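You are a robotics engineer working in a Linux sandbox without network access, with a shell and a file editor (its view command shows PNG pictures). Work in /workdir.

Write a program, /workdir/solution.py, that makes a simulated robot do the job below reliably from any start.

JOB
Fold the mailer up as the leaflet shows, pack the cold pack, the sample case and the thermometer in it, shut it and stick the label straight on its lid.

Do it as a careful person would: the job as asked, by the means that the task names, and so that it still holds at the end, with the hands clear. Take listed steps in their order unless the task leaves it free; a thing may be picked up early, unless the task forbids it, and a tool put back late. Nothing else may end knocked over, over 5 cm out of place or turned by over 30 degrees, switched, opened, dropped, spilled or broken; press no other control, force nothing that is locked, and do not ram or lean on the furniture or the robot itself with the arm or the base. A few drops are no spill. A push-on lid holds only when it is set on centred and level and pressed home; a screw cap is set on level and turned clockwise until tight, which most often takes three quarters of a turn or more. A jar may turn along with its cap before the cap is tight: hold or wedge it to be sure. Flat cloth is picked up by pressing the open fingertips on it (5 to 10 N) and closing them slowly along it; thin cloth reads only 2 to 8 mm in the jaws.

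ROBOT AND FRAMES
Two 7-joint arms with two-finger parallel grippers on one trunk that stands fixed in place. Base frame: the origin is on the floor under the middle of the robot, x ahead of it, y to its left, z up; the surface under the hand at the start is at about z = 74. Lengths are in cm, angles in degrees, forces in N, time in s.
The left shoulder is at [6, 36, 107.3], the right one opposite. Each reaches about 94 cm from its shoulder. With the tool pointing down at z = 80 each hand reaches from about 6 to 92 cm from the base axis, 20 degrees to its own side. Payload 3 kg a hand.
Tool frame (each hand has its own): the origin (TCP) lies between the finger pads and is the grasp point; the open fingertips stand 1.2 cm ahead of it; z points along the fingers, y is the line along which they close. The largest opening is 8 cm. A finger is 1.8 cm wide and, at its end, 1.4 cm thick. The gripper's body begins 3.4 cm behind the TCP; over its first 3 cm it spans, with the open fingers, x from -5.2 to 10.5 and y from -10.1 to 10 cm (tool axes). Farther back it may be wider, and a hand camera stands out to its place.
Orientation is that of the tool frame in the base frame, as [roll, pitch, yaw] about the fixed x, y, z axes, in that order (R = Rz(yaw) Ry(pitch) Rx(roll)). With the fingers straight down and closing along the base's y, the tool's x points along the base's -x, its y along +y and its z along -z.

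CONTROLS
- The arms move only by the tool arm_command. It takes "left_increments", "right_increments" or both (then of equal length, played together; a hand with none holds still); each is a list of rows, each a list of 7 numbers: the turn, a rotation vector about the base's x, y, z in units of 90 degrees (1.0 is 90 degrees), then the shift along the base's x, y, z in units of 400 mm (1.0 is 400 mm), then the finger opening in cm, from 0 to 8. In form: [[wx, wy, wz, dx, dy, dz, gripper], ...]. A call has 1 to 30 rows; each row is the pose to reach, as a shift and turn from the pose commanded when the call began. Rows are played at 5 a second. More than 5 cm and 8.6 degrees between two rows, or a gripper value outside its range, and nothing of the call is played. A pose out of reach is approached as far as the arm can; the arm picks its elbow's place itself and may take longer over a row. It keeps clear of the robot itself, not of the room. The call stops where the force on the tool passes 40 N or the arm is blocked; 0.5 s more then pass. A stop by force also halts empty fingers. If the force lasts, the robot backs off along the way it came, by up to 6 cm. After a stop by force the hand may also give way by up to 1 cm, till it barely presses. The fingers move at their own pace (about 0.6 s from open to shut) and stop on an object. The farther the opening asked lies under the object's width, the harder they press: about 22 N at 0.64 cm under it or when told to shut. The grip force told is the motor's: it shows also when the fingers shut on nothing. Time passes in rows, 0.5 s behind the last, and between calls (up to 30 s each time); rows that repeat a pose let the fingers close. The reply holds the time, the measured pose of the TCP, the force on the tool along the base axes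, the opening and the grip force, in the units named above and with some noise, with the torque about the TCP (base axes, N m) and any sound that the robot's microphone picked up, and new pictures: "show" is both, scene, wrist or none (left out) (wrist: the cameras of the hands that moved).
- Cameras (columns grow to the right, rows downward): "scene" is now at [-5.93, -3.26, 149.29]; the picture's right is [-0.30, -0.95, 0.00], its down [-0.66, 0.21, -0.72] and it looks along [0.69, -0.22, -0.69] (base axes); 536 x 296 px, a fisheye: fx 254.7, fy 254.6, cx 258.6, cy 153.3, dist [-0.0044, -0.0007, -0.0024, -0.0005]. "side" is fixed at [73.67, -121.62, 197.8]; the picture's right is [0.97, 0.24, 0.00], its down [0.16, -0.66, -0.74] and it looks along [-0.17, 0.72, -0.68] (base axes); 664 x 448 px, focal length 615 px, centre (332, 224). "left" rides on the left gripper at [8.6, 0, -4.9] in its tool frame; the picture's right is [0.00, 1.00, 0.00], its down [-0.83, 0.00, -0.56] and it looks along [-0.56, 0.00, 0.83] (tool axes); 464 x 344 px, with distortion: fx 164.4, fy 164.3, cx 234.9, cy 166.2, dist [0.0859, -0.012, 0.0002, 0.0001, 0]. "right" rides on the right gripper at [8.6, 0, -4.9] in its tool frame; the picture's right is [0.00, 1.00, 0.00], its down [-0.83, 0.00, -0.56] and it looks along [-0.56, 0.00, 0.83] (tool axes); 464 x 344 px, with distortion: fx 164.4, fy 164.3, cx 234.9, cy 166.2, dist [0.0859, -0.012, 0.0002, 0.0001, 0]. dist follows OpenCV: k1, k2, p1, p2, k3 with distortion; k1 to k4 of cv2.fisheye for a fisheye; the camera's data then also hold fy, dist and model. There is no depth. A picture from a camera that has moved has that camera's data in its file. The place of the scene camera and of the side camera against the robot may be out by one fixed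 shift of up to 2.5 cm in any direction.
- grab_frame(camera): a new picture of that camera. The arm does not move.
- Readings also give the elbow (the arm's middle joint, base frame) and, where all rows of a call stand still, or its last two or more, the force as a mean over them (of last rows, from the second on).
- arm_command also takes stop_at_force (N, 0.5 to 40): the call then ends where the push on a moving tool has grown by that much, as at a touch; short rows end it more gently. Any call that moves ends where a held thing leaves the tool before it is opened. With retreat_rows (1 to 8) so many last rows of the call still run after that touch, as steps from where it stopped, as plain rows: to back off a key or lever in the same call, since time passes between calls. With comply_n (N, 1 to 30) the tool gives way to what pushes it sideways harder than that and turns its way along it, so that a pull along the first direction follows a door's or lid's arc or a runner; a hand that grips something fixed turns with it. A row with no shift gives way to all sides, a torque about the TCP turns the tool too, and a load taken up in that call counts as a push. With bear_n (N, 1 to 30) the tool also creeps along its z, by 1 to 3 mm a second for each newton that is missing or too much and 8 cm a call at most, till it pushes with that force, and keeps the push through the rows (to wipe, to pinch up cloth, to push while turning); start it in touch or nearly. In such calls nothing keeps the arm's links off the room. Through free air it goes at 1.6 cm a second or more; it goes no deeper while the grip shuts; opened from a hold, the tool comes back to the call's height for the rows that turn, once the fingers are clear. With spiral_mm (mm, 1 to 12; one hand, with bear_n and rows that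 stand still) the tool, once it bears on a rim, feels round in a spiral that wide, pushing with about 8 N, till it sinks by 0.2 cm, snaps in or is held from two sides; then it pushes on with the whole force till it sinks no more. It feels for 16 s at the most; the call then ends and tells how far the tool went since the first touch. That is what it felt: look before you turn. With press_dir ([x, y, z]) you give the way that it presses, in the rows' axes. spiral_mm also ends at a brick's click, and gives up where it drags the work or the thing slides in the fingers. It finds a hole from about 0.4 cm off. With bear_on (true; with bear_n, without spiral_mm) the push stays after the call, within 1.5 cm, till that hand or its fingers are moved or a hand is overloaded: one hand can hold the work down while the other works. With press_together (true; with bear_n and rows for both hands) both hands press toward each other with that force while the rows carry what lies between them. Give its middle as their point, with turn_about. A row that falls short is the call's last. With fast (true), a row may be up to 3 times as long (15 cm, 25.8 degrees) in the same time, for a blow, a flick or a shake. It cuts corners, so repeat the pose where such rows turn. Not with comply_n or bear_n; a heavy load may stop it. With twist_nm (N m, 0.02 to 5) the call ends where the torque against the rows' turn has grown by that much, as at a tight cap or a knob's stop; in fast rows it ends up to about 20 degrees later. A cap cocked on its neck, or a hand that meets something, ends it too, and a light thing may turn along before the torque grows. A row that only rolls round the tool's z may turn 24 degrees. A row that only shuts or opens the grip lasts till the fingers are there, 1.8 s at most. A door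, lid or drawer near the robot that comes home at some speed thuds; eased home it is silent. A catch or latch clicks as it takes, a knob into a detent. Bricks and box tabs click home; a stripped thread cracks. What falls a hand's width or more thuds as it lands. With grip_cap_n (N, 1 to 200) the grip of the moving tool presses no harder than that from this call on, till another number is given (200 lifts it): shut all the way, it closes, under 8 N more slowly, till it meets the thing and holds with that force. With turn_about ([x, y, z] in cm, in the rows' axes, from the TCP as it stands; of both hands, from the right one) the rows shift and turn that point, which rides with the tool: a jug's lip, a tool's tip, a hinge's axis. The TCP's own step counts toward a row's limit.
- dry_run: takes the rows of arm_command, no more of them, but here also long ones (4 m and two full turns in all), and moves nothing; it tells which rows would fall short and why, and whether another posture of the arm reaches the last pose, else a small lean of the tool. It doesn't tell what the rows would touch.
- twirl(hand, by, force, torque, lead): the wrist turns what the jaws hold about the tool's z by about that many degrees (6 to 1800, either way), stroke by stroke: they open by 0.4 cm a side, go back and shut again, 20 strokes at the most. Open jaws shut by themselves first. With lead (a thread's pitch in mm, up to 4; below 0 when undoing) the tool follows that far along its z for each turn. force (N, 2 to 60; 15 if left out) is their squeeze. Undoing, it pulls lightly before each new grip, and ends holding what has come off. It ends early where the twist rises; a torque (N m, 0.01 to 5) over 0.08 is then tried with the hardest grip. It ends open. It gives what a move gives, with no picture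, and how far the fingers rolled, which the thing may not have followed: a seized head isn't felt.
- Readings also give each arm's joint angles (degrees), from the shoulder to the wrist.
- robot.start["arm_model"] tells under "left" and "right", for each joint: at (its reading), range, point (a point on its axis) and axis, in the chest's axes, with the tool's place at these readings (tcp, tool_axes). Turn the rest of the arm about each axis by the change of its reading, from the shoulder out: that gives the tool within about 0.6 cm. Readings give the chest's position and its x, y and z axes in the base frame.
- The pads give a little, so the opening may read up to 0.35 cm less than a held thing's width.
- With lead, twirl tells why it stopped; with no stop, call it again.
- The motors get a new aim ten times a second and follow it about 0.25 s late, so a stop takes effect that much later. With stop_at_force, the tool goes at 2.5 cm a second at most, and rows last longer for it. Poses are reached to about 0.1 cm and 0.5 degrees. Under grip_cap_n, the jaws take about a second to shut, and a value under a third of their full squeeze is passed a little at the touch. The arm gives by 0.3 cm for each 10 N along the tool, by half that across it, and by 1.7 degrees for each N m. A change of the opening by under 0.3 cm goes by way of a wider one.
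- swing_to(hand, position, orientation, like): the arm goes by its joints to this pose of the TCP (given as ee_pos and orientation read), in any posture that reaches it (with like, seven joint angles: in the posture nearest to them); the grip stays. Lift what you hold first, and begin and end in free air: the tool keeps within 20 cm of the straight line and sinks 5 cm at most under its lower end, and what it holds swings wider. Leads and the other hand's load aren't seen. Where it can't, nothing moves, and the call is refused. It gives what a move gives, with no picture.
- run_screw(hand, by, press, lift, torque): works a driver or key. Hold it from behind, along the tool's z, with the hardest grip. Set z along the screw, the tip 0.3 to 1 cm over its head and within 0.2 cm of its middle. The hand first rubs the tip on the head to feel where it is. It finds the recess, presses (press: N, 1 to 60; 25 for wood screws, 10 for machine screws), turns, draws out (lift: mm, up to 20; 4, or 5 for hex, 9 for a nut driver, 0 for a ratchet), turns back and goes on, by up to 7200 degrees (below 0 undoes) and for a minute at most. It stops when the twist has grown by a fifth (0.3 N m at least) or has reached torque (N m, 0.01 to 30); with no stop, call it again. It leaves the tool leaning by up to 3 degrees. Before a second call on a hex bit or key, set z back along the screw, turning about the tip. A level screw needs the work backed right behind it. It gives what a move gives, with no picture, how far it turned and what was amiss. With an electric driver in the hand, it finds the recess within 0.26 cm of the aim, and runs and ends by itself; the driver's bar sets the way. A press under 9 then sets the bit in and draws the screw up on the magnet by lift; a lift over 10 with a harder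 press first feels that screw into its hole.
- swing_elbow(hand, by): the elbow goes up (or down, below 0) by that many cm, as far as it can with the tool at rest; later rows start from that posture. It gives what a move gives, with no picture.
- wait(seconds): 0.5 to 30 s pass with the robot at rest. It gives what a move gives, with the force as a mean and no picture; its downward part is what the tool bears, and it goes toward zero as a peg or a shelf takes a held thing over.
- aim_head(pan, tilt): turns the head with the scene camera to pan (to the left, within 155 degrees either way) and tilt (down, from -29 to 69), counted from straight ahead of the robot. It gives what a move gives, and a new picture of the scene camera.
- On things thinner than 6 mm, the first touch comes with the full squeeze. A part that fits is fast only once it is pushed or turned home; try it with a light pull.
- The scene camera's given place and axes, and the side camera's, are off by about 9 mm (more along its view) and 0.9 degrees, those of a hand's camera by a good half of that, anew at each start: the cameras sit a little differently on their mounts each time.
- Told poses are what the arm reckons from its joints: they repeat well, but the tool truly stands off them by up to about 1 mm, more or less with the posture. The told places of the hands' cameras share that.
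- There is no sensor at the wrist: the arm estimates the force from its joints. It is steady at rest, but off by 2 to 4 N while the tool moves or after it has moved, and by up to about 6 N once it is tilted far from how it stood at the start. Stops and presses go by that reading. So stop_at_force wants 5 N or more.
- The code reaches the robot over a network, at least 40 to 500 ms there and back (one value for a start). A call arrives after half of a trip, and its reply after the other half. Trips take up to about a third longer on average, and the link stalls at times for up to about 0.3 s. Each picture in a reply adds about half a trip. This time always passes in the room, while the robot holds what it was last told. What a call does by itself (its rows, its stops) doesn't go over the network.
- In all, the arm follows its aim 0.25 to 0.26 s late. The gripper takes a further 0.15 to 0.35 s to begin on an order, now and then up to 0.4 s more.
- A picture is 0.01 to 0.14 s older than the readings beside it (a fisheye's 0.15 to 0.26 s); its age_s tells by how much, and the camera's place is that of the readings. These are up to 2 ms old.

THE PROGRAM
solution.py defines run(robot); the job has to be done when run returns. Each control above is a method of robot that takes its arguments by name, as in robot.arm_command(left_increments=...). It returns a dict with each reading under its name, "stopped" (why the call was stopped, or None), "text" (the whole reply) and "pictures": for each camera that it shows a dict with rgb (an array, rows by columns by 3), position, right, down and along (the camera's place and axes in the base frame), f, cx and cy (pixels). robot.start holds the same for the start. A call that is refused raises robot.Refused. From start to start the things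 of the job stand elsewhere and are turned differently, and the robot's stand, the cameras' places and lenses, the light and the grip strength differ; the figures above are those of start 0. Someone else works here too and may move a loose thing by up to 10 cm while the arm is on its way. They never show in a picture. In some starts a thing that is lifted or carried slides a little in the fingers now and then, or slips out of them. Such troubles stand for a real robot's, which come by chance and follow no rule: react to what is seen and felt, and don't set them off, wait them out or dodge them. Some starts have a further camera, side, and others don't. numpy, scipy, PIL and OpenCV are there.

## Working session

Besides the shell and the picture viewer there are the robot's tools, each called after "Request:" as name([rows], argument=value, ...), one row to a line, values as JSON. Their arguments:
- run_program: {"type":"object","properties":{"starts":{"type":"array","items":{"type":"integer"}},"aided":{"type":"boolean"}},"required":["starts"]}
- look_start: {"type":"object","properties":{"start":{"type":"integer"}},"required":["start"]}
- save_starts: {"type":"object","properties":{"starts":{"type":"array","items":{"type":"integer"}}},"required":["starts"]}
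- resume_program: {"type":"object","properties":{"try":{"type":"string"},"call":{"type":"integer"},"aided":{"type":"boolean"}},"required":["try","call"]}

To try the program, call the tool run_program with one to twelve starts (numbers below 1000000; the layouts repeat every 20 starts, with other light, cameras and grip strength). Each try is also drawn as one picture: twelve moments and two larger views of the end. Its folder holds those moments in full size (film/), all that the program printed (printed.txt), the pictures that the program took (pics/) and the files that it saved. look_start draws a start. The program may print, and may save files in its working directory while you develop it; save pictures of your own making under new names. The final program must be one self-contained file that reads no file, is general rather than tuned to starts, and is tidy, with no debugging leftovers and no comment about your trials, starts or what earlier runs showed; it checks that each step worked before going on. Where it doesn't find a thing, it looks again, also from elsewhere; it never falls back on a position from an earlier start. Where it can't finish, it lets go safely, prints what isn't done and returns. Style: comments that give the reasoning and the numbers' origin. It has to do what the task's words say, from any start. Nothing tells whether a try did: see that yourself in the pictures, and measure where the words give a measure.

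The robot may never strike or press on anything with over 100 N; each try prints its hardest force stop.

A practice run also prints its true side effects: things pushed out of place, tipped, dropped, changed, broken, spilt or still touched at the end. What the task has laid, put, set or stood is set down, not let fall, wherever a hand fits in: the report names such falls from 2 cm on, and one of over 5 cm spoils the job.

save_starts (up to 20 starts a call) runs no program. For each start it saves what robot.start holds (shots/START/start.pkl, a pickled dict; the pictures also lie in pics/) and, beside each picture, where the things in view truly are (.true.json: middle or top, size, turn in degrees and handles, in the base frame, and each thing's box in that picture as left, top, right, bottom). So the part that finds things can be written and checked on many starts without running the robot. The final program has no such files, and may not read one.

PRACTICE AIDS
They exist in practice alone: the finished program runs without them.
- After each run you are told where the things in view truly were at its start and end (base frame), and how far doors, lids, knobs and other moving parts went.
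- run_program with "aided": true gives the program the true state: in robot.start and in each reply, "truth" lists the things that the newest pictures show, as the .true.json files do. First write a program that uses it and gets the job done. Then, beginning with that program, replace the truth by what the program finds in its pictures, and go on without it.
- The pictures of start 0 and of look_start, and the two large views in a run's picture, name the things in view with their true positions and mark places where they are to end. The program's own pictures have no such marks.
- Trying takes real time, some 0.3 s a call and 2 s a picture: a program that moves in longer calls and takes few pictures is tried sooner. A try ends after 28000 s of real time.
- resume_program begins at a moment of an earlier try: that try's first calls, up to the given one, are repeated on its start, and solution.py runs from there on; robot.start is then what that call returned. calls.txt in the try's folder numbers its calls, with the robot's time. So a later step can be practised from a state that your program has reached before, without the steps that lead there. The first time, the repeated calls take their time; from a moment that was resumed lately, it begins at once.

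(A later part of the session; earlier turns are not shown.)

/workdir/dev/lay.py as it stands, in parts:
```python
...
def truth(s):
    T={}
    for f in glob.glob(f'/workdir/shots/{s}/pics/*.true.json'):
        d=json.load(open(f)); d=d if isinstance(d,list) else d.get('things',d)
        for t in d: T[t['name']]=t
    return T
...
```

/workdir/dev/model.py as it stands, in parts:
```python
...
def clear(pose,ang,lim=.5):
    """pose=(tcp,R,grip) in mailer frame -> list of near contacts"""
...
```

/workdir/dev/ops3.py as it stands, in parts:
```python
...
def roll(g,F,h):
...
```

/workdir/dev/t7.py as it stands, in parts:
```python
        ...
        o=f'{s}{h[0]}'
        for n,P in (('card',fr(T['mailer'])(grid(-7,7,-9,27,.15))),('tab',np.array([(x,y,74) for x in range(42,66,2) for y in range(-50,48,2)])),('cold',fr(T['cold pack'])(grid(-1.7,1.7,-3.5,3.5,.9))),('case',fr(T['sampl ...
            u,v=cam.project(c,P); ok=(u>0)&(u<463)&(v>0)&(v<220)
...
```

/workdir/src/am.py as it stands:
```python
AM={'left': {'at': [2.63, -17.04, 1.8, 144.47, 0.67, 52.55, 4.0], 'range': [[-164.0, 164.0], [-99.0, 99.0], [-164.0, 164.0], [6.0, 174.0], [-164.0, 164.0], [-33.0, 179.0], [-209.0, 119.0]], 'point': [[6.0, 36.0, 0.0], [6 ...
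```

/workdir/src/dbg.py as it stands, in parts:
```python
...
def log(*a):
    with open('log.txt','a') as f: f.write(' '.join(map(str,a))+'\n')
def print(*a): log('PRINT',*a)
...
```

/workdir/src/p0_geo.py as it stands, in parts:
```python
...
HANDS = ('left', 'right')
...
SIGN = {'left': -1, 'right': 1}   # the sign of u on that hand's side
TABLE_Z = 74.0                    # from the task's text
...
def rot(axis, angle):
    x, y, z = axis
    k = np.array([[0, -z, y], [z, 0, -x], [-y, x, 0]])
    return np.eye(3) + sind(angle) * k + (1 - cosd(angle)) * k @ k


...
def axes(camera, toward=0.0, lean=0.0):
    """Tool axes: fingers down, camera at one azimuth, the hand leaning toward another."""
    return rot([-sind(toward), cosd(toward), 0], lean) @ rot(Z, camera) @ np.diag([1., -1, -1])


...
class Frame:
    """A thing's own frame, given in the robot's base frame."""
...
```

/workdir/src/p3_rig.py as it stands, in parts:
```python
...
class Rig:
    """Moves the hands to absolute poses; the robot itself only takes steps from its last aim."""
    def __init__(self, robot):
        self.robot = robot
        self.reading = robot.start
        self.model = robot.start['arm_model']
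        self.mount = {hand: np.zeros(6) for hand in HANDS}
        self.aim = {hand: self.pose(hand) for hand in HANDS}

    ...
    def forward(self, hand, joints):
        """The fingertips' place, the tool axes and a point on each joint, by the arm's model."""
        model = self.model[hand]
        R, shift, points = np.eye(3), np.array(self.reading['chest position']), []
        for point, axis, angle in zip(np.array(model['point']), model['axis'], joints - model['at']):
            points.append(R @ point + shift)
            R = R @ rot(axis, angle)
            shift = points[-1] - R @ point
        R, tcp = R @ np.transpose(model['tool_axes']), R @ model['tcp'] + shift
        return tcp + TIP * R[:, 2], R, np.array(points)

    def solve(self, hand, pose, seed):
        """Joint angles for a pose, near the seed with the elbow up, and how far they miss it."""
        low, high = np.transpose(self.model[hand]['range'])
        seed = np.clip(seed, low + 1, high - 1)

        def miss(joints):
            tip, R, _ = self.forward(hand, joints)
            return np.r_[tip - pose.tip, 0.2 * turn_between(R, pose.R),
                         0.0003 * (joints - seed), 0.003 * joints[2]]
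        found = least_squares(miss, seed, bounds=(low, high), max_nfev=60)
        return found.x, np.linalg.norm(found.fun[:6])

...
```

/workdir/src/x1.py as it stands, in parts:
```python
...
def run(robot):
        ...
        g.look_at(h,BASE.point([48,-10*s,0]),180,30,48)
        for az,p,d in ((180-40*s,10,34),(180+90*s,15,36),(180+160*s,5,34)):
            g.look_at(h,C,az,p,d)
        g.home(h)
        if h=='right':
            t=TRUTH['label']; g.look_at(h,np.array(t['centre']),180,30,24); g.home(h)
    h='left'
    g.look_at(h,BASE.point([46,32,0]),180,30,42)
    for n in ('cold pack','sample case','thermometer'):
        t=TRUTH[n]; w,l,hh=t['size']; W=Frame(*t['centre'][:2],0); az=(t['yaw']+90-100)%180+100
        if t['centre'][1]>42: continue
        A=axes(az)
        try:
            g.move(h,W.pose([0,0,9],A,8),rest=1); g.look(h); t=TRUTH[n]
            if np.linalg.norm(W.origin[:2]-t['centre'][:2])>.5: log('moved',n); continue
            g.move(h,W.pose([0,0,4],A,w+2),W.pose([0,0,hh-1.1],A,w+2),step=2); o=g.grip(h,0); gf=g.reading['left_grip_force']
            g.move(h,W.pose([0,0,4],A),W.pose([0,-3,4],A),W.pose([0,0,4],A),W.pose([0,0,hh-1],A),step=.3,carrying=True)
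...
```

View /workdir/pics/m.png

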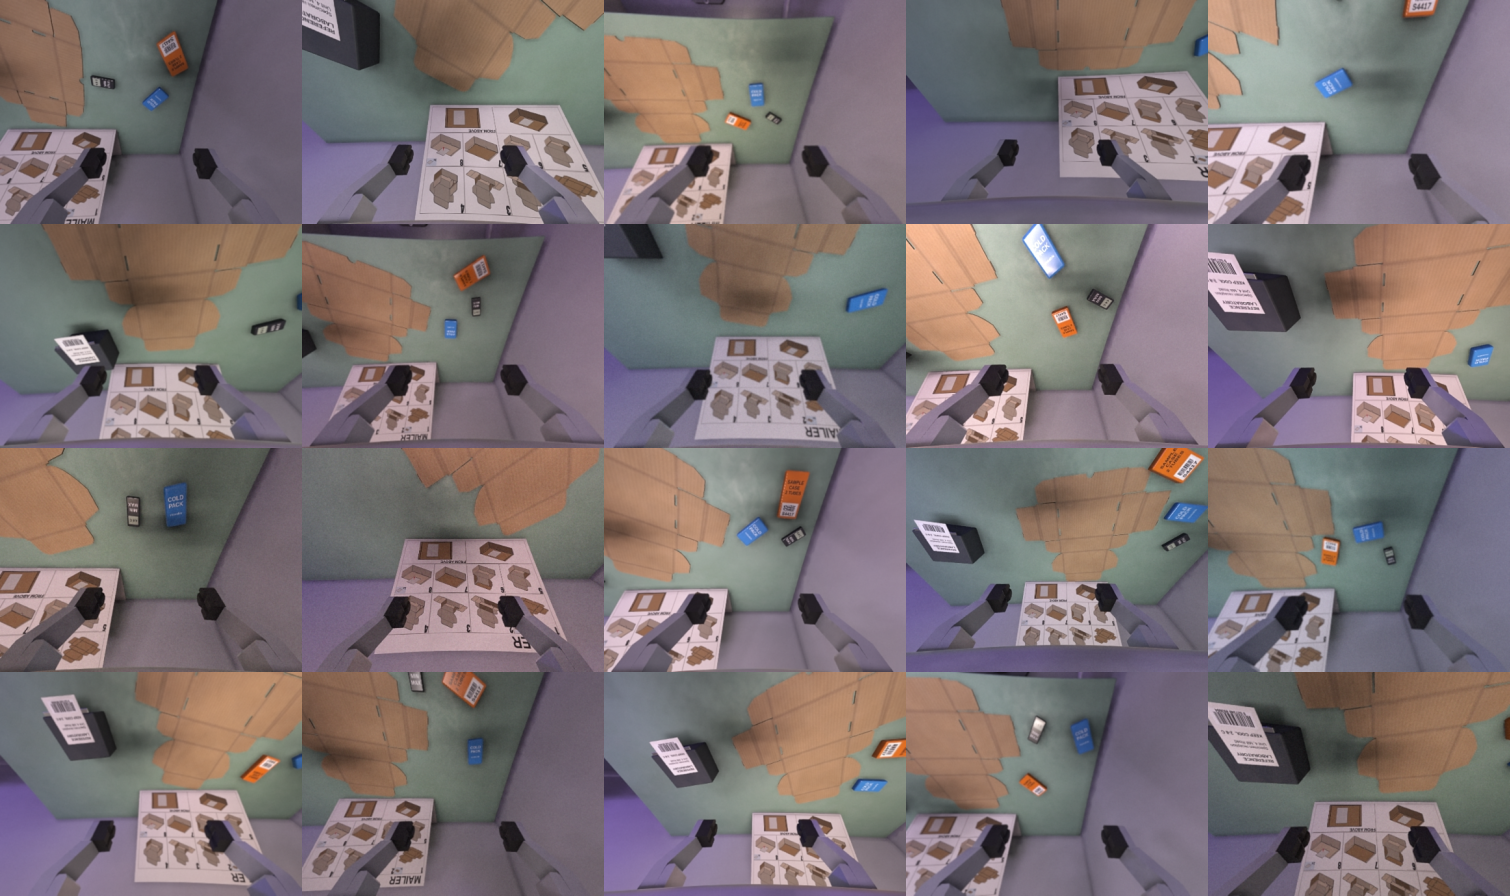

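```bash
cd /workdir/src; cat > p1_model.py <<'EOF'

# ---------------------------------------------------------------------- the things and their sizes
# All sizes were measured in hand-camera pictures of the things.

CARD = 0.3          # the card's thickness; creases turn about its middle
HALF_DEPTH = 6.4    # from the middle of the floor to the front and back creases
LID = 12.45         # from the lid's hinge to the tuck's crease
TUCK = 5.85
LID_TOP = 6.5       # the shut lid's height
ITEMS = {'cold pack': (5.0, 9.0, 1.8), 'sample case': (5.2, 10.0, 2.0), 'thermometer': (3.2, 7.0, 1.6)}
LABEL = (7.0, 9.5, 0.02)
LABEL_Z = TABLE_Z + 7.5   # the top of the feeder


def rect(u0, u1, v0, v1):
    return np.array([(u0, v0), (u1, v0), (u1, v1), (u0, v1)], float)


FEEDER = rect(-6, 6, -2.3, 9.5)   # in the label's frame; the label's front end hangs over it


def blank_panels():
    """name: (parent, a point of the crease, its axis, outline in the flat blank)."""
    ear = np.array([(10, 6.65), (16, 6.65), (16, 11), (13.7, 12.2), (10, 12.45)])
    wing = np.array([(9.17, 13), (10.5, 13.5), (12.3, 15), (13.7, 17), (14.5, 19.3), (14.5, 22.8),
                     (9.17, 24.6)])
    inner = np.array([(17.3, -6.1), (23.5, -5.75), (23.5, 5.75), (17.3, 6.1)])
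    tuck = np.array([(-8.8, 25.15), (8.8, 25.15), (8.6, 29.8), (7.3, 31), (-7.3, 31), (-8.6, 29.8)])
    panels = {'floor': (None, 0 * X, X, rect(-10.3, 10.3, -6.4, 6.4)),
              'front': ('floor', -6.4 * Y, -X, rect(-10, 10, -12.55, -6.4)),
              'back': ('floor', 6.4 * Y, X, rect(-10, 10, 6.4, 12.7)),
              'lid': ('back', 12.7 * Y, X, rect(-9.17, 9.17, 12.7, 25.15)),
              'tuck': ('lid', 25.15 * Y, X, tuck)}
    for side, s in SIGN.items():
        for name, parent, u, outline in (
                ('front ear', 'front', 10, ear * [1, -1]), ('back ear', 'back', 10, ear),
                ('outer', 'floor', 10.3, rect(10.3, 16.63, -6.4, 6.4)),
                ('top', side + ' outer', 16.63, rect(16.63, 17.3, -6.1, 6.1)),
                ('inner', side + ' top', 17.3, inner), ('wing', 'lid', 9.17, wing)):
            panels[f'{side} {name}'] = (parent, s * u * X, -s * Y, outline * [s, 1])
    return panels


PANELS = blank_panels()


def slab(outline, height):
    return np.array([(u, v, z) for z in (0, height) for u, v in outline])


SLABS = {name: slab(panel[3], CARD) for name, panel in PANELS.items()}


def mailer_shape(folds):
    """The corners of each panel, for creases folded by these angles."""
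    placed = {None: (np.eye(3), np.zeros(3))}
    for name, (parent, point, axis, _) in PANELS.items():
        R, shift = placed[parent]
        turned = R @ rot(axis, folds[name]) if folds.get(name) else R
        placed[name] = turned, shift + (R - turned) @ (point + Z * CARD / 2)
    return [SLABS[name] @ placed[name][0].T + placed[name][1] for name in PANELS]


def block_shape(size):
    return [slab(rect(-size[0] / 2, size[0] / 2, -size[1] / 2, size[1] / 2), size[2])]


def hand_shape(opening):
    """Fingers, body and camera as blocks in tool axes, from the fingertips (task text)."""
    def block(x0, x1, y0, y1, near, far):
        return slab(rect(x0, x1, y0, y1), near - far) - near * Z
    half = opening / 2
    blocks = [block(-2, 2, -10.1, 10.1, 4.6, 7), block(-5.2, 3.2, -10.3, 10.3, 7, 14),
              block(3, 11.3, -2.1, 2.1, 6.9, 11.6)]
    for s in (-1, 1):
        blocks += [block(-0.9, 0.9, s * half, s * (half + 1.5), 0, 2),
                   np.r_[block(-0.9, 0.9, s * half, s * (half + 1.5), 1, 2),
                         block(-1.1, 1.1, s * half, s * (half + 2.7), 3.6, 4.8)]]
    return blocks

EOF
cat > p2_vision.py <<'EOF'

# -------------------------------------------------------------------------------------- seeing

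CAMERA_AT = np.array([8.6, 0, -4.9])        # a hand camera in tool axes, from the task's text
CAMERA_ALONG = np.array([-0.56, 0, 0.83])


def ramp(x, zero, one):
    return np.clip((x - zero) / (one - zero), 0, 1)


def sample(image, pixels):
    pixels = pixels.astype(np.float32)
    return cv2.remap(image, pixels[..., 0], pixels[..., 1], cv2.INTER_LINEAR)


def fill(size, parts):
    """The mask that convex parts cover, each given by the pixels of its corners."""
    mask = np.zeros(size, np.uint8)
    for corners in parts:
        cv2.fillConvexPoly(mask, cv2.convexHull((corners * 8).astype(np.int32)), 1, shift=3)
    return mask


class View:
    """One hand-camera picture, undistorted, with the robot's own parts masked."""

    def __init__(self, picture, hand, rig):
        self.hand = hand
        self.focal = np.array([picture['f'], picture.get('fy', picture['f'])])
        self.centre = np.array([picture['cx'], picture['cy']])
        self.told = (np.array([picture[k] for k in ('right', 'down', 'along')]),
                     np.array(picture['position'], float))
        self.set_mount(rig.mount[hand])
        matrix = np.vstack([np.c_[np.diag(self.focal), self.centre], Z])
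        rgb = cv2.undistort(np.asarray(picture['rgb'], np.float32), matrix,
                            np.array(picture.get('dist', [0] * 5), float))
        self.rgb = cv2.GaussianBlur(rgb, (0, 0), 0.9)
        self.size = rgb.shape[:2]
        hidden = fill(self.size, self.pixels([p for p in rig.shape() if self.depth(p).min() > 1]))
        hidden |= rgb.max(2) == 0
        hidden[[0, -1]] = hidden[:, [0, -1]] = 1
        self.clear = 1 - cv2.dilate(hidden, np.ones((11, 11))).astype(np.float32)
        self.set_cast(rig.cast[hand])

    def set_mount(self, mount):
        """Corrects the told camera by a shift and a turn in its own axes."""
        R, position = self.told
        self.R = Rotation.from_rotvec(mount[3:], degrees=True).as_matrix() @ R
        self.position = position + mount[:3] @ R

    def tints(self):
        """log(red / green), log(green / blue) and log(green); the 6 calms the noise of the dark."""
        r, g, b = np.log(self.rgb + 6).transpose(2, 0, 1)
        return np.dstack([r - g, g - b, g])

    def set_cast(self, cast):
        """Rates each pixel (0 to 1) for each material, by its tints against the table top's.

        Measured that way, whatever the light and camera: card (0.33, 0.15), white paper
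        (0.17, -0.15), the cold pack (-0.33, -0.47) and the sample case (0.72, 0.7).
        """
        red, warm, light = (self.tints() - cast).astype(np.float32).transpose(2, 0, 1)
        orange = ramp(red, 0.48, 0.58) * ramp(warm, 0.2, 0.35)
        card = ramp(red, 0.1, 0.24) * ramp(red + 0.5 * warm, 0.14, 0.27) * (1 - orange)
        blue = ramp(red, -0.08, -0.2) * ramp(warm, -0.15, -0.3)
        grey = ramp(red, 0.05, 0.12) * ramp(warm, 0.02, -0.05) * (1 - card)
        dark = ramp(light, -0.7, -1.0) * (1 - card) * (1 - orange) * (1 - blue)
        self.rating = {'card': card, 'cold pack': blue, 'sample case': orange,
                       'thermometer': np.maximum(grey, dark),
                       'paper': grey * ramp(light, -0.35, -0.05),
                       'table': ramp(red, 0.12, 0.05) * (1 - blue) * (1 - dark)}

    def depth(self, points):
        return (points - self.position) @ self.R[2]

    def project(self, points):
        seen = (points - self.position) @ self.R.T
        return seen[..., :2] / np.maximum(seen[..., 2:], 1) * self.focal + self.centre

    def pixels(self, shape, frame=None):
        points = np.concatenate(shape)
        pixels = self.project(points if frame is None else frame.point(points))
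        ends = list(itertools.accumulate(map(len, shape)))
        return [pixels[a:b] for a, b in zip([0] + ends, ends)]

    def votes(self, material):
        return (2 * self.rating[material] - 1) * self.clear

    def outline(self, parts):
        """Points along the parts' joint outline: (corner, next corner, share of the way), normals."""
        corners = np.concatenate(parts)
        spots, first = [], 0
        for part in parts:
            hull = first + cv2.convexHull(part.astype(np.float32), returnPoints=False).ravel()
            first += len(part)
            for a, b in zip(hull, np.roll(hull, -1)):
                count = min(int(np.linalg.norm(corners[b] - corners[a]) / 3), 300)
                spots += [(a, b, (k + 0.5) / count) for k in range(count)]
        spots = np.reshape(spots, (-1, 3))
        along = corners[spots[:, 1].astype(int)] - corners[spots[:, 0].astype(int)]
        normals = along[:, ::-1] * [1, -1] / np.linalg.norm(along, axis=1, keepdims=True)
        if len(spots):
            across = on_outline(corners, spots)[:, None] + normals[:, None] * np.c_[[-3, 2, 4]]
            keep = ((sample(fill(self.size, parts), across[:, 1:]).max(1) == 0)
                    & (sample(self.clear, across).min(1) > 0.9))
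            spots, normals = spots[keep], normals[keep]
        return spots, normals

    def edges(self, points, normals, material, reach):
        """How far along each normal the material really ends (pixels), and where it does so."""
        steps = np.arange(-reach - 3, reach + 3.1, 0.5)
        across = points[:, None] + normals[:, None] * steps[:, None]
        rating, rgb = sample(self.rating[material], across), sample(self.rgb, across)
        drop = (rating[:, :-12] - rating[:, 12:]) * sample(self.clear, across)[:, 6:-6]
        slope = np.linalg.norm(rgb[:, 7:-5] - rgb[:, 5:-7], axis=2)
        steps = steps[6:-6]
        score = np.maximum(drop, 0) ** 2 * slope
        best = np.argmax(np.sqrt(score) * (1 - 0.5 * (steps / reach) ** 2), 1)
        weight = score ** 2 * (np.abs(steps - steps[best, None]) <= 1.5) + 1e-9
        return weight @ steps / weight.sum(1), drop[np.arange(len(best)), best] > 0.4


def on_outline(corners, spots):
    a, b = corners[spots[:, 0].astype(int)], corners[spots[:, 1].astype(int)]
    return a + spots[:, 2:] * (b - a)


def fit_outline(views, material, draw, guess, spread, reaches=(9, 6, 4, 3)):
    """Adjusts numbers till the outlines that draw() makes of them lie on the pictures' edges.

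    spread tells how far each number may be off its guess. Returns the numbers, and the share of
    the outline that lies within 2 pixels of an edge.
    """
    values = guess = np.array(guess, float)
    share = 0
    for reach in reaches:
        matches, total = [], 0
        for k, (view, parts) in enumerate(zip(views, draw(values))):
            spots, normals = view.outline(parts)
            total += len(spots)
            if len(spots):
                points = on_outline(np.concatenate(parts), spots)
                offset, found = view.edges(points, normals, material, reach)
                matches.append((k, spots[found], normals[found],
                                ((points * normals).sum(1) + offset)[found]))
        if sum(len(match[1]) for match in matches) < 8:
            return guess, 0

        def misses(values):
            corners = [np.concatenate(parts) for parts in draw(values)]
            return np.concatenate([(on_outline(corners[k], spots) * normals).sum(1) - edge
                                   for k, spots, normals, edge in matches])

        def cost(values):   # Cauchy's loss on the edges, since some of them are false ones
            miss, scale = misses(values), reach / 3
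            return np.r_[np.sign(miss) * scale * np.sqrt(np.log1p((miss / scale) ** 2)),
                         2 * (values - guess) / spread]
        values = least_squares(cost, values, x_scale=spread, max_nfev=12).x
        share = np.sum(np.abs(misses(values)) < 2) / total
    return values, share


def search(view, material, shape, places, z=TABLE_Z, step=2.0):
    """The (x, y, yaw) at which a shape covers most of its material, starting from some places."""
    votes = view.votes(material)[::2, ::2]

    def score(place):
        return votes[fill(votes.shape, [p / 2 for p in view.pixels(shape, Frame(*place, z))]) > 0].sum()

    def climb(place):
        for size in (step, step / 2, step / 4):
            for _ in range(10):
                best = max((place + np.multiply(move, size) for move in
                            itertools.product((0, -1, 1), (0, -1, 1), (0, -4, 4))), key=score)
                if np.array_equal(best, place):
                    break
                place = best
        return place
    return max(map(climb, sorted(map(np.array, places), key=score)[-3:]), key=score)


def around(place, reach, step, turns):
    shifts = np.arange(-reach, reach + 0.01, step)
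    return [place + np.array(move) for move in itertools.product(shifts, shifts, turns)]

EOF
python3 - <<'EOF'
s=open('/workdir/src/p3_rig.py').read()
s=s.replace("""        self.mount = {hand: np.zeros(6) for hand in HANDS}
""","""        self.mount = {hand: np.zeros(6) for hand in HANDS}   # each camera's error, once measured
        self.cast = {hand: np.zeros(3) for hand in HANDS}    # the table top's tints in each camera
""")
s=s.replace("""    def solve(self""","""    def shape(self):
        \"\"\"Blocks round both hands and forearms, which hide things from the cameras.\"\"\"
        blocks = []
        for hand in HANDS:
            pose, joints = self.pose(hand), self.forward(hand, self.joints(hand))[2]
            blocks += [pose.tip + block @ pose.R.T for block in hand_shape(pose.grip)]
            line = [pose.tip - 18 * pose.R[:, 2], *joints[:2:-1]]
            ball = 7.5 * np.r_[np.eye(3), -np.eye(3)]
            blocks += [np.r_[a + ball, b + ball] for a, b in zip(line, line[1:])]
        return blocks

    def solve(self""")
open('/workdir/src/p3_rig.py','w').write(s)
EOF
cat > /workdir/dev/off.py <<'EOF'
"""offline helpers"""
import sys,pickle,glob,os,time
for f in sorted(glob.glob('/workdir/src/p[0-9]*.py')): exec(compile(open(f).read(),f,'exec'))
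exec(open('/workdir/src/am.py').read())
def fm(a,n=1): return ','.join(f'{x:.{n}f}' for x in np.ravel(a))
class Dummy: pass
def load(path,mount=None,cast=None):
    r=pickle.load(open(path,'rb')); d=Dummy(); r.setdefault('arm_model',AM); d.start=r; g=Rig(d)
    g.mount=mount or r.get('mount',g.mount); g.cast=cast or r.get('cast',g.cast)
    v=View(r['pictures'][r['hand']],r['hand'],g); v.T={t['name']:t for t in r['truth']}; v.rig=g; v.r=r
    return v
def tf(v,n='mailer',z=74): t=v.T[n]; return Frame(*t['centre'][:2],t['yaw'],z)
def show(v,parts=(),k=1,mat=None):
    im=np.clip(v.rgb*(125/v.rgb.mean()),0,255).astype('u1')[:,:,::-1] if mat is None else np.dstack([v.rating[m]*255 for m in mat]).astype('u1')
    im=cv2.resize((im*(.5+.5*v.clear[...,None])).astype('u1'),None,fx=k,fy=k,interpolation=cv2.INTER_CUBIC)
    for p in parts: cv2.polylines(im,[cv2.convexHull((((p+.5)*k-.5)*8).astype('i4'))],True,(0,255,255),1,cv2.LINE_AA,3)
    return im
def mont(ims,c,path='/workdir/pics/m.png'):
    ims=list(ims); ims+=[ims[0]*0]*(-len(ims)%c); cv2.imwrite(path,np.vstack([np.hstack(ims[i:i+c]) for i in range(0,len(ims),c)]))
EOF
cat > /workdir/dev/t8.py <<'EOF'
from off import *
ims=[]
for run in sys.argv[1:]:
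    V=[load(f'/workdir/runs/{run}/k{k:03d}.pkl') for k in (1,2,3,4,6,7,8,9)]
    for vs in (V[:4],V[4:]):
        v=vs[0]; P=np.array([[(x,y,74) for x in range(40,66)] for y in range(-30,46)])
        t=sample(v.tints(),v.project(P)).reshape(-1,3); t=t[(t[:,0]<.08)&(t[:,0]>-.25)&(t[:,1]>-.1)]; cast=np.median(t,0)
        for w in vs: w.set_cast(cast)
        sh=mailer_shape({}); t0=time.time()
        pl=search(v,'card',sh,around(np.array([45,0,0]),15,5,range(0,360,20))); t1=time.time()
        def draw(x):
            for w in vs: w.set_mount(x[4:])
            return [w.pixels(sh,Frame(*x[:4])) for w in vs]
        x=np.r_[pl,74,np.zeros(6)]
        x,share=fit_outline(vs,'card',draw,x,np.array([3,3,5,.3,.5,.5,.5,.6,.6,.6]),(12,9,6,4,3))
        print(run,v.hand,fm(cast,2),'|',fm(pl),'|',fm(x,2),'|',fm(tf(v).place()),round(share,2),round(t1-t0,1),round(time.time()-t1,1))
        D=draw(x)
    if not ims:
        ims=[show(V[6],D[2],2),show(V[4],[],2,('cold pack','paper','card'))]
        F=Frame(*x[:4]); U,W=np.meshgrid(np.arange(0,25,.04),np.arange(32,-14,-.04))
        acc=0;n=0
        for w in V[4:]:
          for s in(1,-1):
            px=w.project(F.point(np.dstack([s*U,W,U*0+.25]))); c=sample(w.clear,px)[...,None]; acc=acc+sample(w.rgb,px)*c; n=n+c
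        o=np.clip(acc/(n+1e-3)*1.4,0,255).astype('u1')[:,:,::-1].copy()
        for p in PANELS.values():
            for q in p[3]: cv2.circle(o,(int(q[0]/.04),int((32-q[1])/.04)),2,(255,0,0),-1)
        cv2.imwrite('/workdir/pics/m2.png',np.rot90(o))
mont(ims,2)
EOF
cd ../dev; python3 t8.py 044_start20 044_start23
```

```text
044_start20 right -0.02,0.07,4.73 | 50.0,4.0,162.0 | 49.82,4.53,161.93,73.92,0.16,0.17,-0.01,-0.21,-0.37,-0.10 | 49.9,4.4,162.0 0.98 0.2 0.2
044_start20 left -0.05,0.03,4.85 | 50.0,4.5,162.0 | 49.91,4.55,161.92,74.06,-0.17,-0.18,0.32,0.05,-0.24,-0.08 | 49.9,4.4,162.0 0.99 0.3 0.2
044_start23 right -0.10,0.06,4.93 | 53.0,-7.0,90.0 | 53.15,-6.87,90.81,74.26,0.08,-0.12,0.05,0.30,0.21,0.03 | 53.0,-7.0,91.0 0.99 0.2 0.1
044_start23 left -0.08,0.10,4.83 | 52.5,-7.0,92.0 | 53.05,-6.91,91.25,74.08,0.29,-0.07,0.04,0.46,-0.12,0.11 | 53.0,-7.0,91.0 0.99 0.2 0.2
```

View /workdir/pics/m.png

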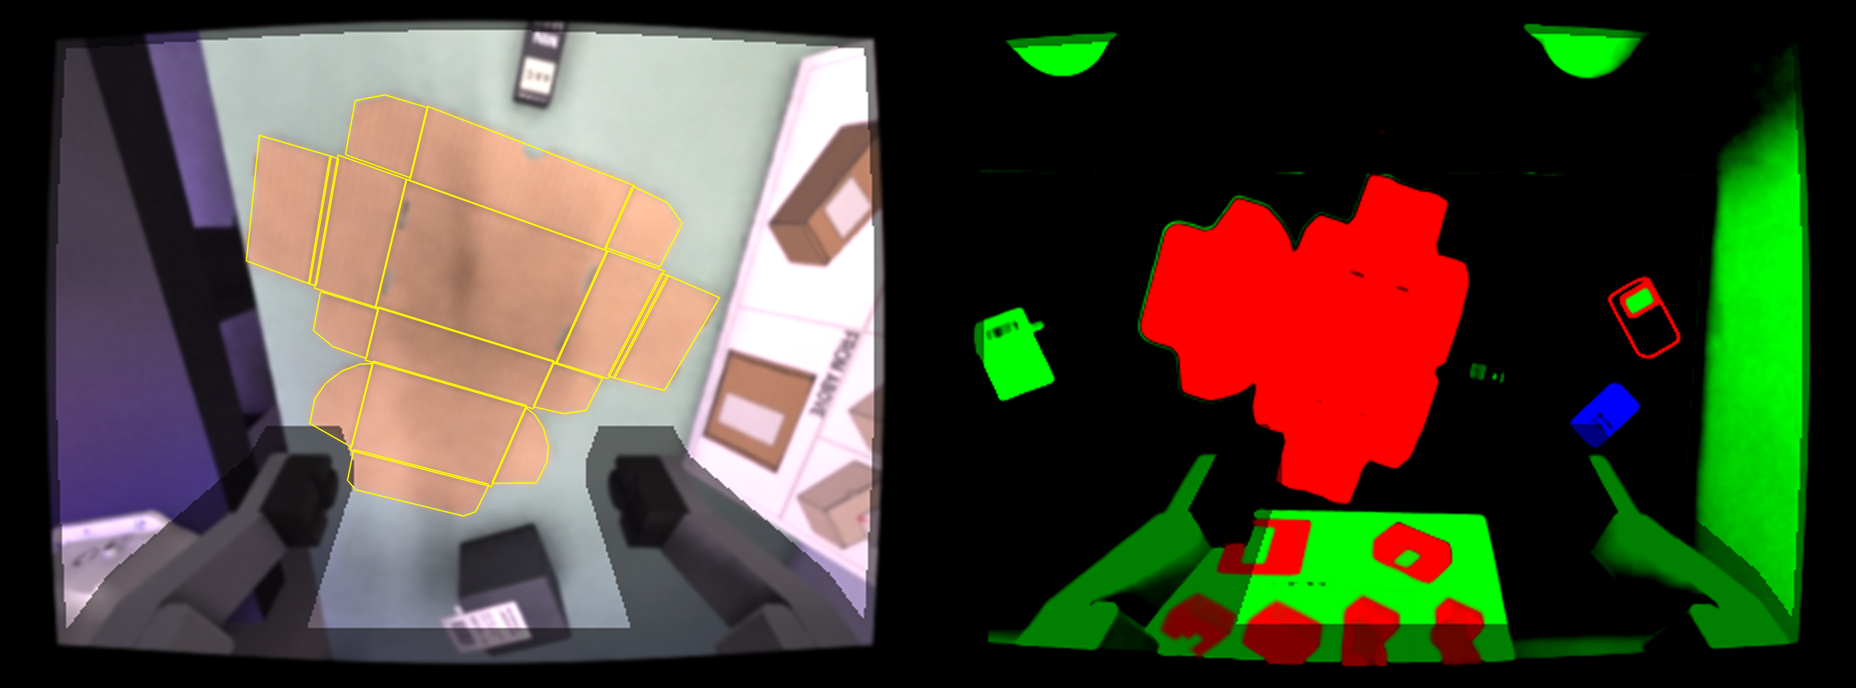

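View /workdir/pics/m2.png

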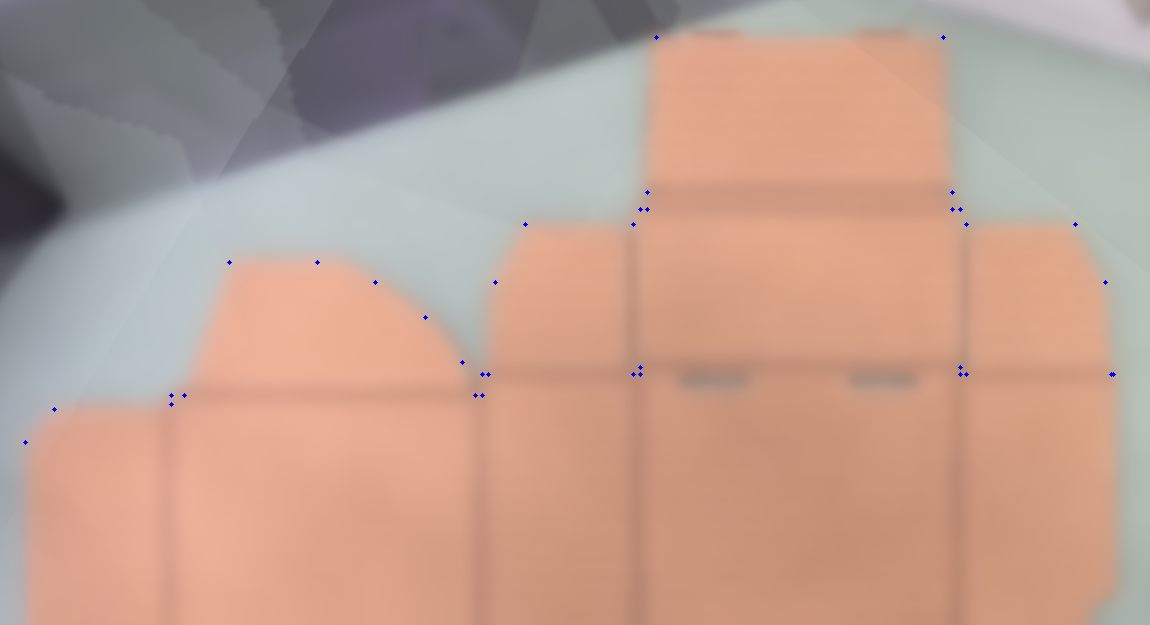

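```bash
cd /workdir/dev; cat > t9.py <<'EOF'
from off import *
import off
P0=np.array([16,11,13.7,12.2,12.45, 13,10.5,13.5,12.3,15,13.7,17,14.5,19.3,14.5,22.8,24.6, 6.1,23.5,5.75, 8.8,8.6,29.8,7.3,31, 12.55])
def shape(p):
    ear=np.array([(10,6.65),(p[0],6.65),(p[0],p[1]),(p[2],p[3]),(10,p[4])])
    wing=np.array([(9.17,p[5]),*p[6:16].reshape(-1,2),(9.17,p[16])])
    inner=np.array([(17.3,-p[17]),(p[18],-p[19]),(p[18],p[19]),(17.3,p[17])])
    tuck=np.array([(-p[20],25.15),(p[20],25.15),(p[21],p[22]),(p[23],p[24]),(-p[23],p[24]),(-p[21],p[22])])
    S=dict(SLABS); S['tuck']=slab(tuck,.3); S['front']=slab(rect(-10,10,-p[25],-6.4),.3)
    for side,s in SIGN.items():
        for n,o in(('front ear',ear*[1,-1]),('back ear',ear),('inner',inner),('wing',wing)): S[side+' '+n]=slab(o*[s,1],.3)
    return list(S.values())
G=[]
for run in ('044_start20','044_start23'):
    V=[load(f'/workdir/runs/{run}/k{k:03d}.pkl') for k in (1,2,3,4,6,7,8,9)]
    for vs in (V[:4],V[4:]):
        v=vs[0]; P=np.array([[(x,y,74) for x in range(40,66)] for y in range(-30,46)])
        t=sample(v.tints(),v.project(P)).reshape(-1,3); t=t[(t[:,0]<.08)&(t[:,0]>-.25)&(t[:,1]>-.1)]
        for w in vs: w.set_cast(np.median(t,0))
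        G.append(vs)
def draw(x):
    sh=shape(x[36:]); o=[]
    for i,vs in enumerate(G):
        for w in vs: w.set_mount(x[9*i+3:9*i+9]); o.append(w.pixels(sh,Frame(*x[9*i:9*i+3])))
    return o
x=np.concatenate([np.r_[tf(vs[0]).place(),np.zeros(6)] for vs in G]+[P0])
x,share=fit_outline(sum(G,[]),'card',draw,x,np.r_[[3,3,5,.5,.5,.5,.6,.6,.6]*4,P0*0+.2],(12,6,4,3))
for i in range(4): print(fm(x[9*i:9*i+9],2),fm(tf(G[i][0]).place()))
print(fm(P0,2)); print(fm(x[36:],2),share)
EOF
python3 t9.py
```

```text
49.78,4.47,162.14,0.14,0.13,-0.06,-0.11,-0.40,0.10 49.9,4.4,162.0
49.88,4.47,162.05,-0.13,-0.12,0.39,-0.04,-0.20,0.04 49.9,4.4,162.0
53.06,-6.87,90.85,0.15,-0.34,0.29,0.47,0.28,0.06 53.0,-7.0,91.0
52.97,-6.91,91.18,0.23,-0.17,0.12,0.56,-0.18,0.05 53.0,-7.0,91.0
16.00,11.00,13.70,12.20,12.45,13.00,10.50,13.50,12.30,15.00,13.70,17.00,14.50,19.30,14.50,22.80,24.60,6.10,23.50,5.75,8.80,8.60,29.80,7.30,31.00,12.55
15.97,10.90,13.60,12.22,12.52,13.01,10.59,13.40,12.39,14.88,13.92,16.96,14.65,19.13,14.53,22.64,24.57,6.13,23.49,5.81,8.83,8.62,29.70,7.22,30.85,12.68 0.9863471719141822
```

```bash
cd /workdir/src; python3 - <<'EOF'
s=open('p1_model.py').read()
s=s.replace("(16, 11), (13.7, 12.2), (10, 12.45)","(16, 10.9), (13.6, 12.2), (10, 12.5)")
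s=s.replace("(10.5, 13.5), (12.3, 15), (13.7, 17), (14.5, 19.3), (14.5, 22.8)","(10.6, 13.4), (12.4, 14.9), (13.9, 17), (14.65, 19.1), (14.55, 22.65)")
s=s.replace("5.75","5.8").replace("(8.6, 29.8), (7.3, 31), (-7.3, 31), (-8.6, 29.8)","(8.6, 29.7), (7.2, 30.9), (-7.2, 30.9), (-8.6, 29.7)").replace("-12.55","-12.65")
open('p1_model.py','w').write(s)
EOF
cat ../dev/e11.py; cd ../dev; cat > t10.py <<'EOF'
from off import *
from lay import truth
for s in range(20):
    r=pickle.load(open(f'/workdir/shots/{s}/start.pkl','rb')); d=Dummy(); d.start=r; g=Rig(d); g.cast['left']=np.array([-.07,.05,4.8])
    v=View(r['pictures']['left'],'left',g); T=truth(s)
    ys=np.arange(30,80,.25); P=np.array([[(x,y,74) for y in ys] for x in (45,65)])
    t=sample(v.rating['table']*v.clear,v.project(P)); e=[ys[np.nonzero(a>.5)[0].max()] for a in t]
    o=f'{s} wall {fm(e)} leaflet {T.get("mailer leaflet",{}).get("centre")}'
    for n,sz in ITEMS.items():
        t=T[n]; az=(t['yaw']+90-60)%180+60; c=np.array(t['centre']); pts=c+np.concatenate(hand_shape(7))@axes(az).T
        gap=(np.interp(pts[:,0],[5,45,65,85],[e[0]-2*(e[1]-e[0]),*e,2*e[1]-e[0]])-pts[:,1]).min()
        if gap<4: o+=f' | {n} {fm(c[:2])} az{az} gap {gap:.1f}'
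    print(o)
EOF
python3 t10.py
```

```text
def run(robot):
    g=Rig(robot); g.look('start','right')
    p,R,o=g.cmd['right']; g.move(left=(g.cmd['left'][0]+[0,10,5],)+g.cmd['left'][1:])
    g.move(right=[(p+[0,0,.4],R,0),(p+[0,6,.4],R,0),(p+[0,6,0],R,0)],step=.6); g.look('moved','right')
    hand_over(g,g.mailer(),'left',80)
    tilt_fw(g,g.mailer(),'left',70); g.look('tilt','left')
    ear2(g,g.mailer(),'right',-1,70)
    ear2(g,g.mailer(),'right',1,62)
    outer(g,g.mailer(),'right')
    roll(g,g.mailer(),'right')
0 wall 53.0,53.0 leaflet None | cold pack 59.8,40.0 az135.0 gap 3.5 | sample case 45.7,44.7 az211.0 gap -3.2
1 wall 52.5,52.5 leaflet [84.6, 0.0, 87.3] | thermometer 44.4,43.6 az185.0 gap -1.8
2 wall 53.2,53.2 leaflet None | thermometer 67.8,41.1 az235.0 gap 2.0
3 wall 53.5,53.5 leaflet [77.0, 4.7, 87.3] | sample case 40.2,41.2 az167.0 gap 1.5
4 wall 41.2,53.8 leaflet None | sample case 42.6,44.2 az181.0 gap -16.8 | thermometer 42.0,27.4 az235.0 gap -1.6
5 wall 53.5,53.2 leaflet None
6 wall 52.8,53.0 leaflet None
7 wall 53.5,53.8 leaflet [79.6, 0.0, 87.3] | sample case 29.1,49.3 az167.0 gap -6.8
8 wall 52.2,52.2 leaflet [85.2, 1.9, 87.3] | sample case 51.3,37.5 az203.0 gap 3.2 | thermometer 43.9,47.2 az64.0 gap -6.0
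9 wall 52.8,52.2 leaflet None | thermometer 43.3,40.1 az121.0 gap 2.0
10 wall 47.5,53.0 leaflet None | cold pack 55.1,36.8 az190.0 gap 2.5 | sample case 37.5,39.7 az191.0 gap -5.2
11 wall 52.8,52.8 leaflet [79.6, 0.0, 87.3] | sample case 34.6,38.7 az103.0 gap 2.6 | thermometer 25.6,40.4 az226.0 gap 1.5
12 wall 53.0,53.0 leaflet None | sample case 38.7,44.4 az175.0 gap -1.9 | thermometer 49.7,47.3 az128.0 gap -4.5
13 wall 53.8,53.8 leaflet None
14 wall 61.5,75.0 leaflet NoneTraceback (most recent call last):
  File "/workdir/dev/t10.py", line 7, in <module>
    t=sample(v.rating['table']*v.clear,v.project(P)); e=[ys[np.nonzero(a>.5)[0].max()] for a in t]
                                                            ~~~~~~~~~~~~~~~~~~~~~~~^^
    return umr_maximum(a, axis, None, out, keepdims, initial, where)
ValueError: zero-size array to reduction operation maximum which has no identity
```

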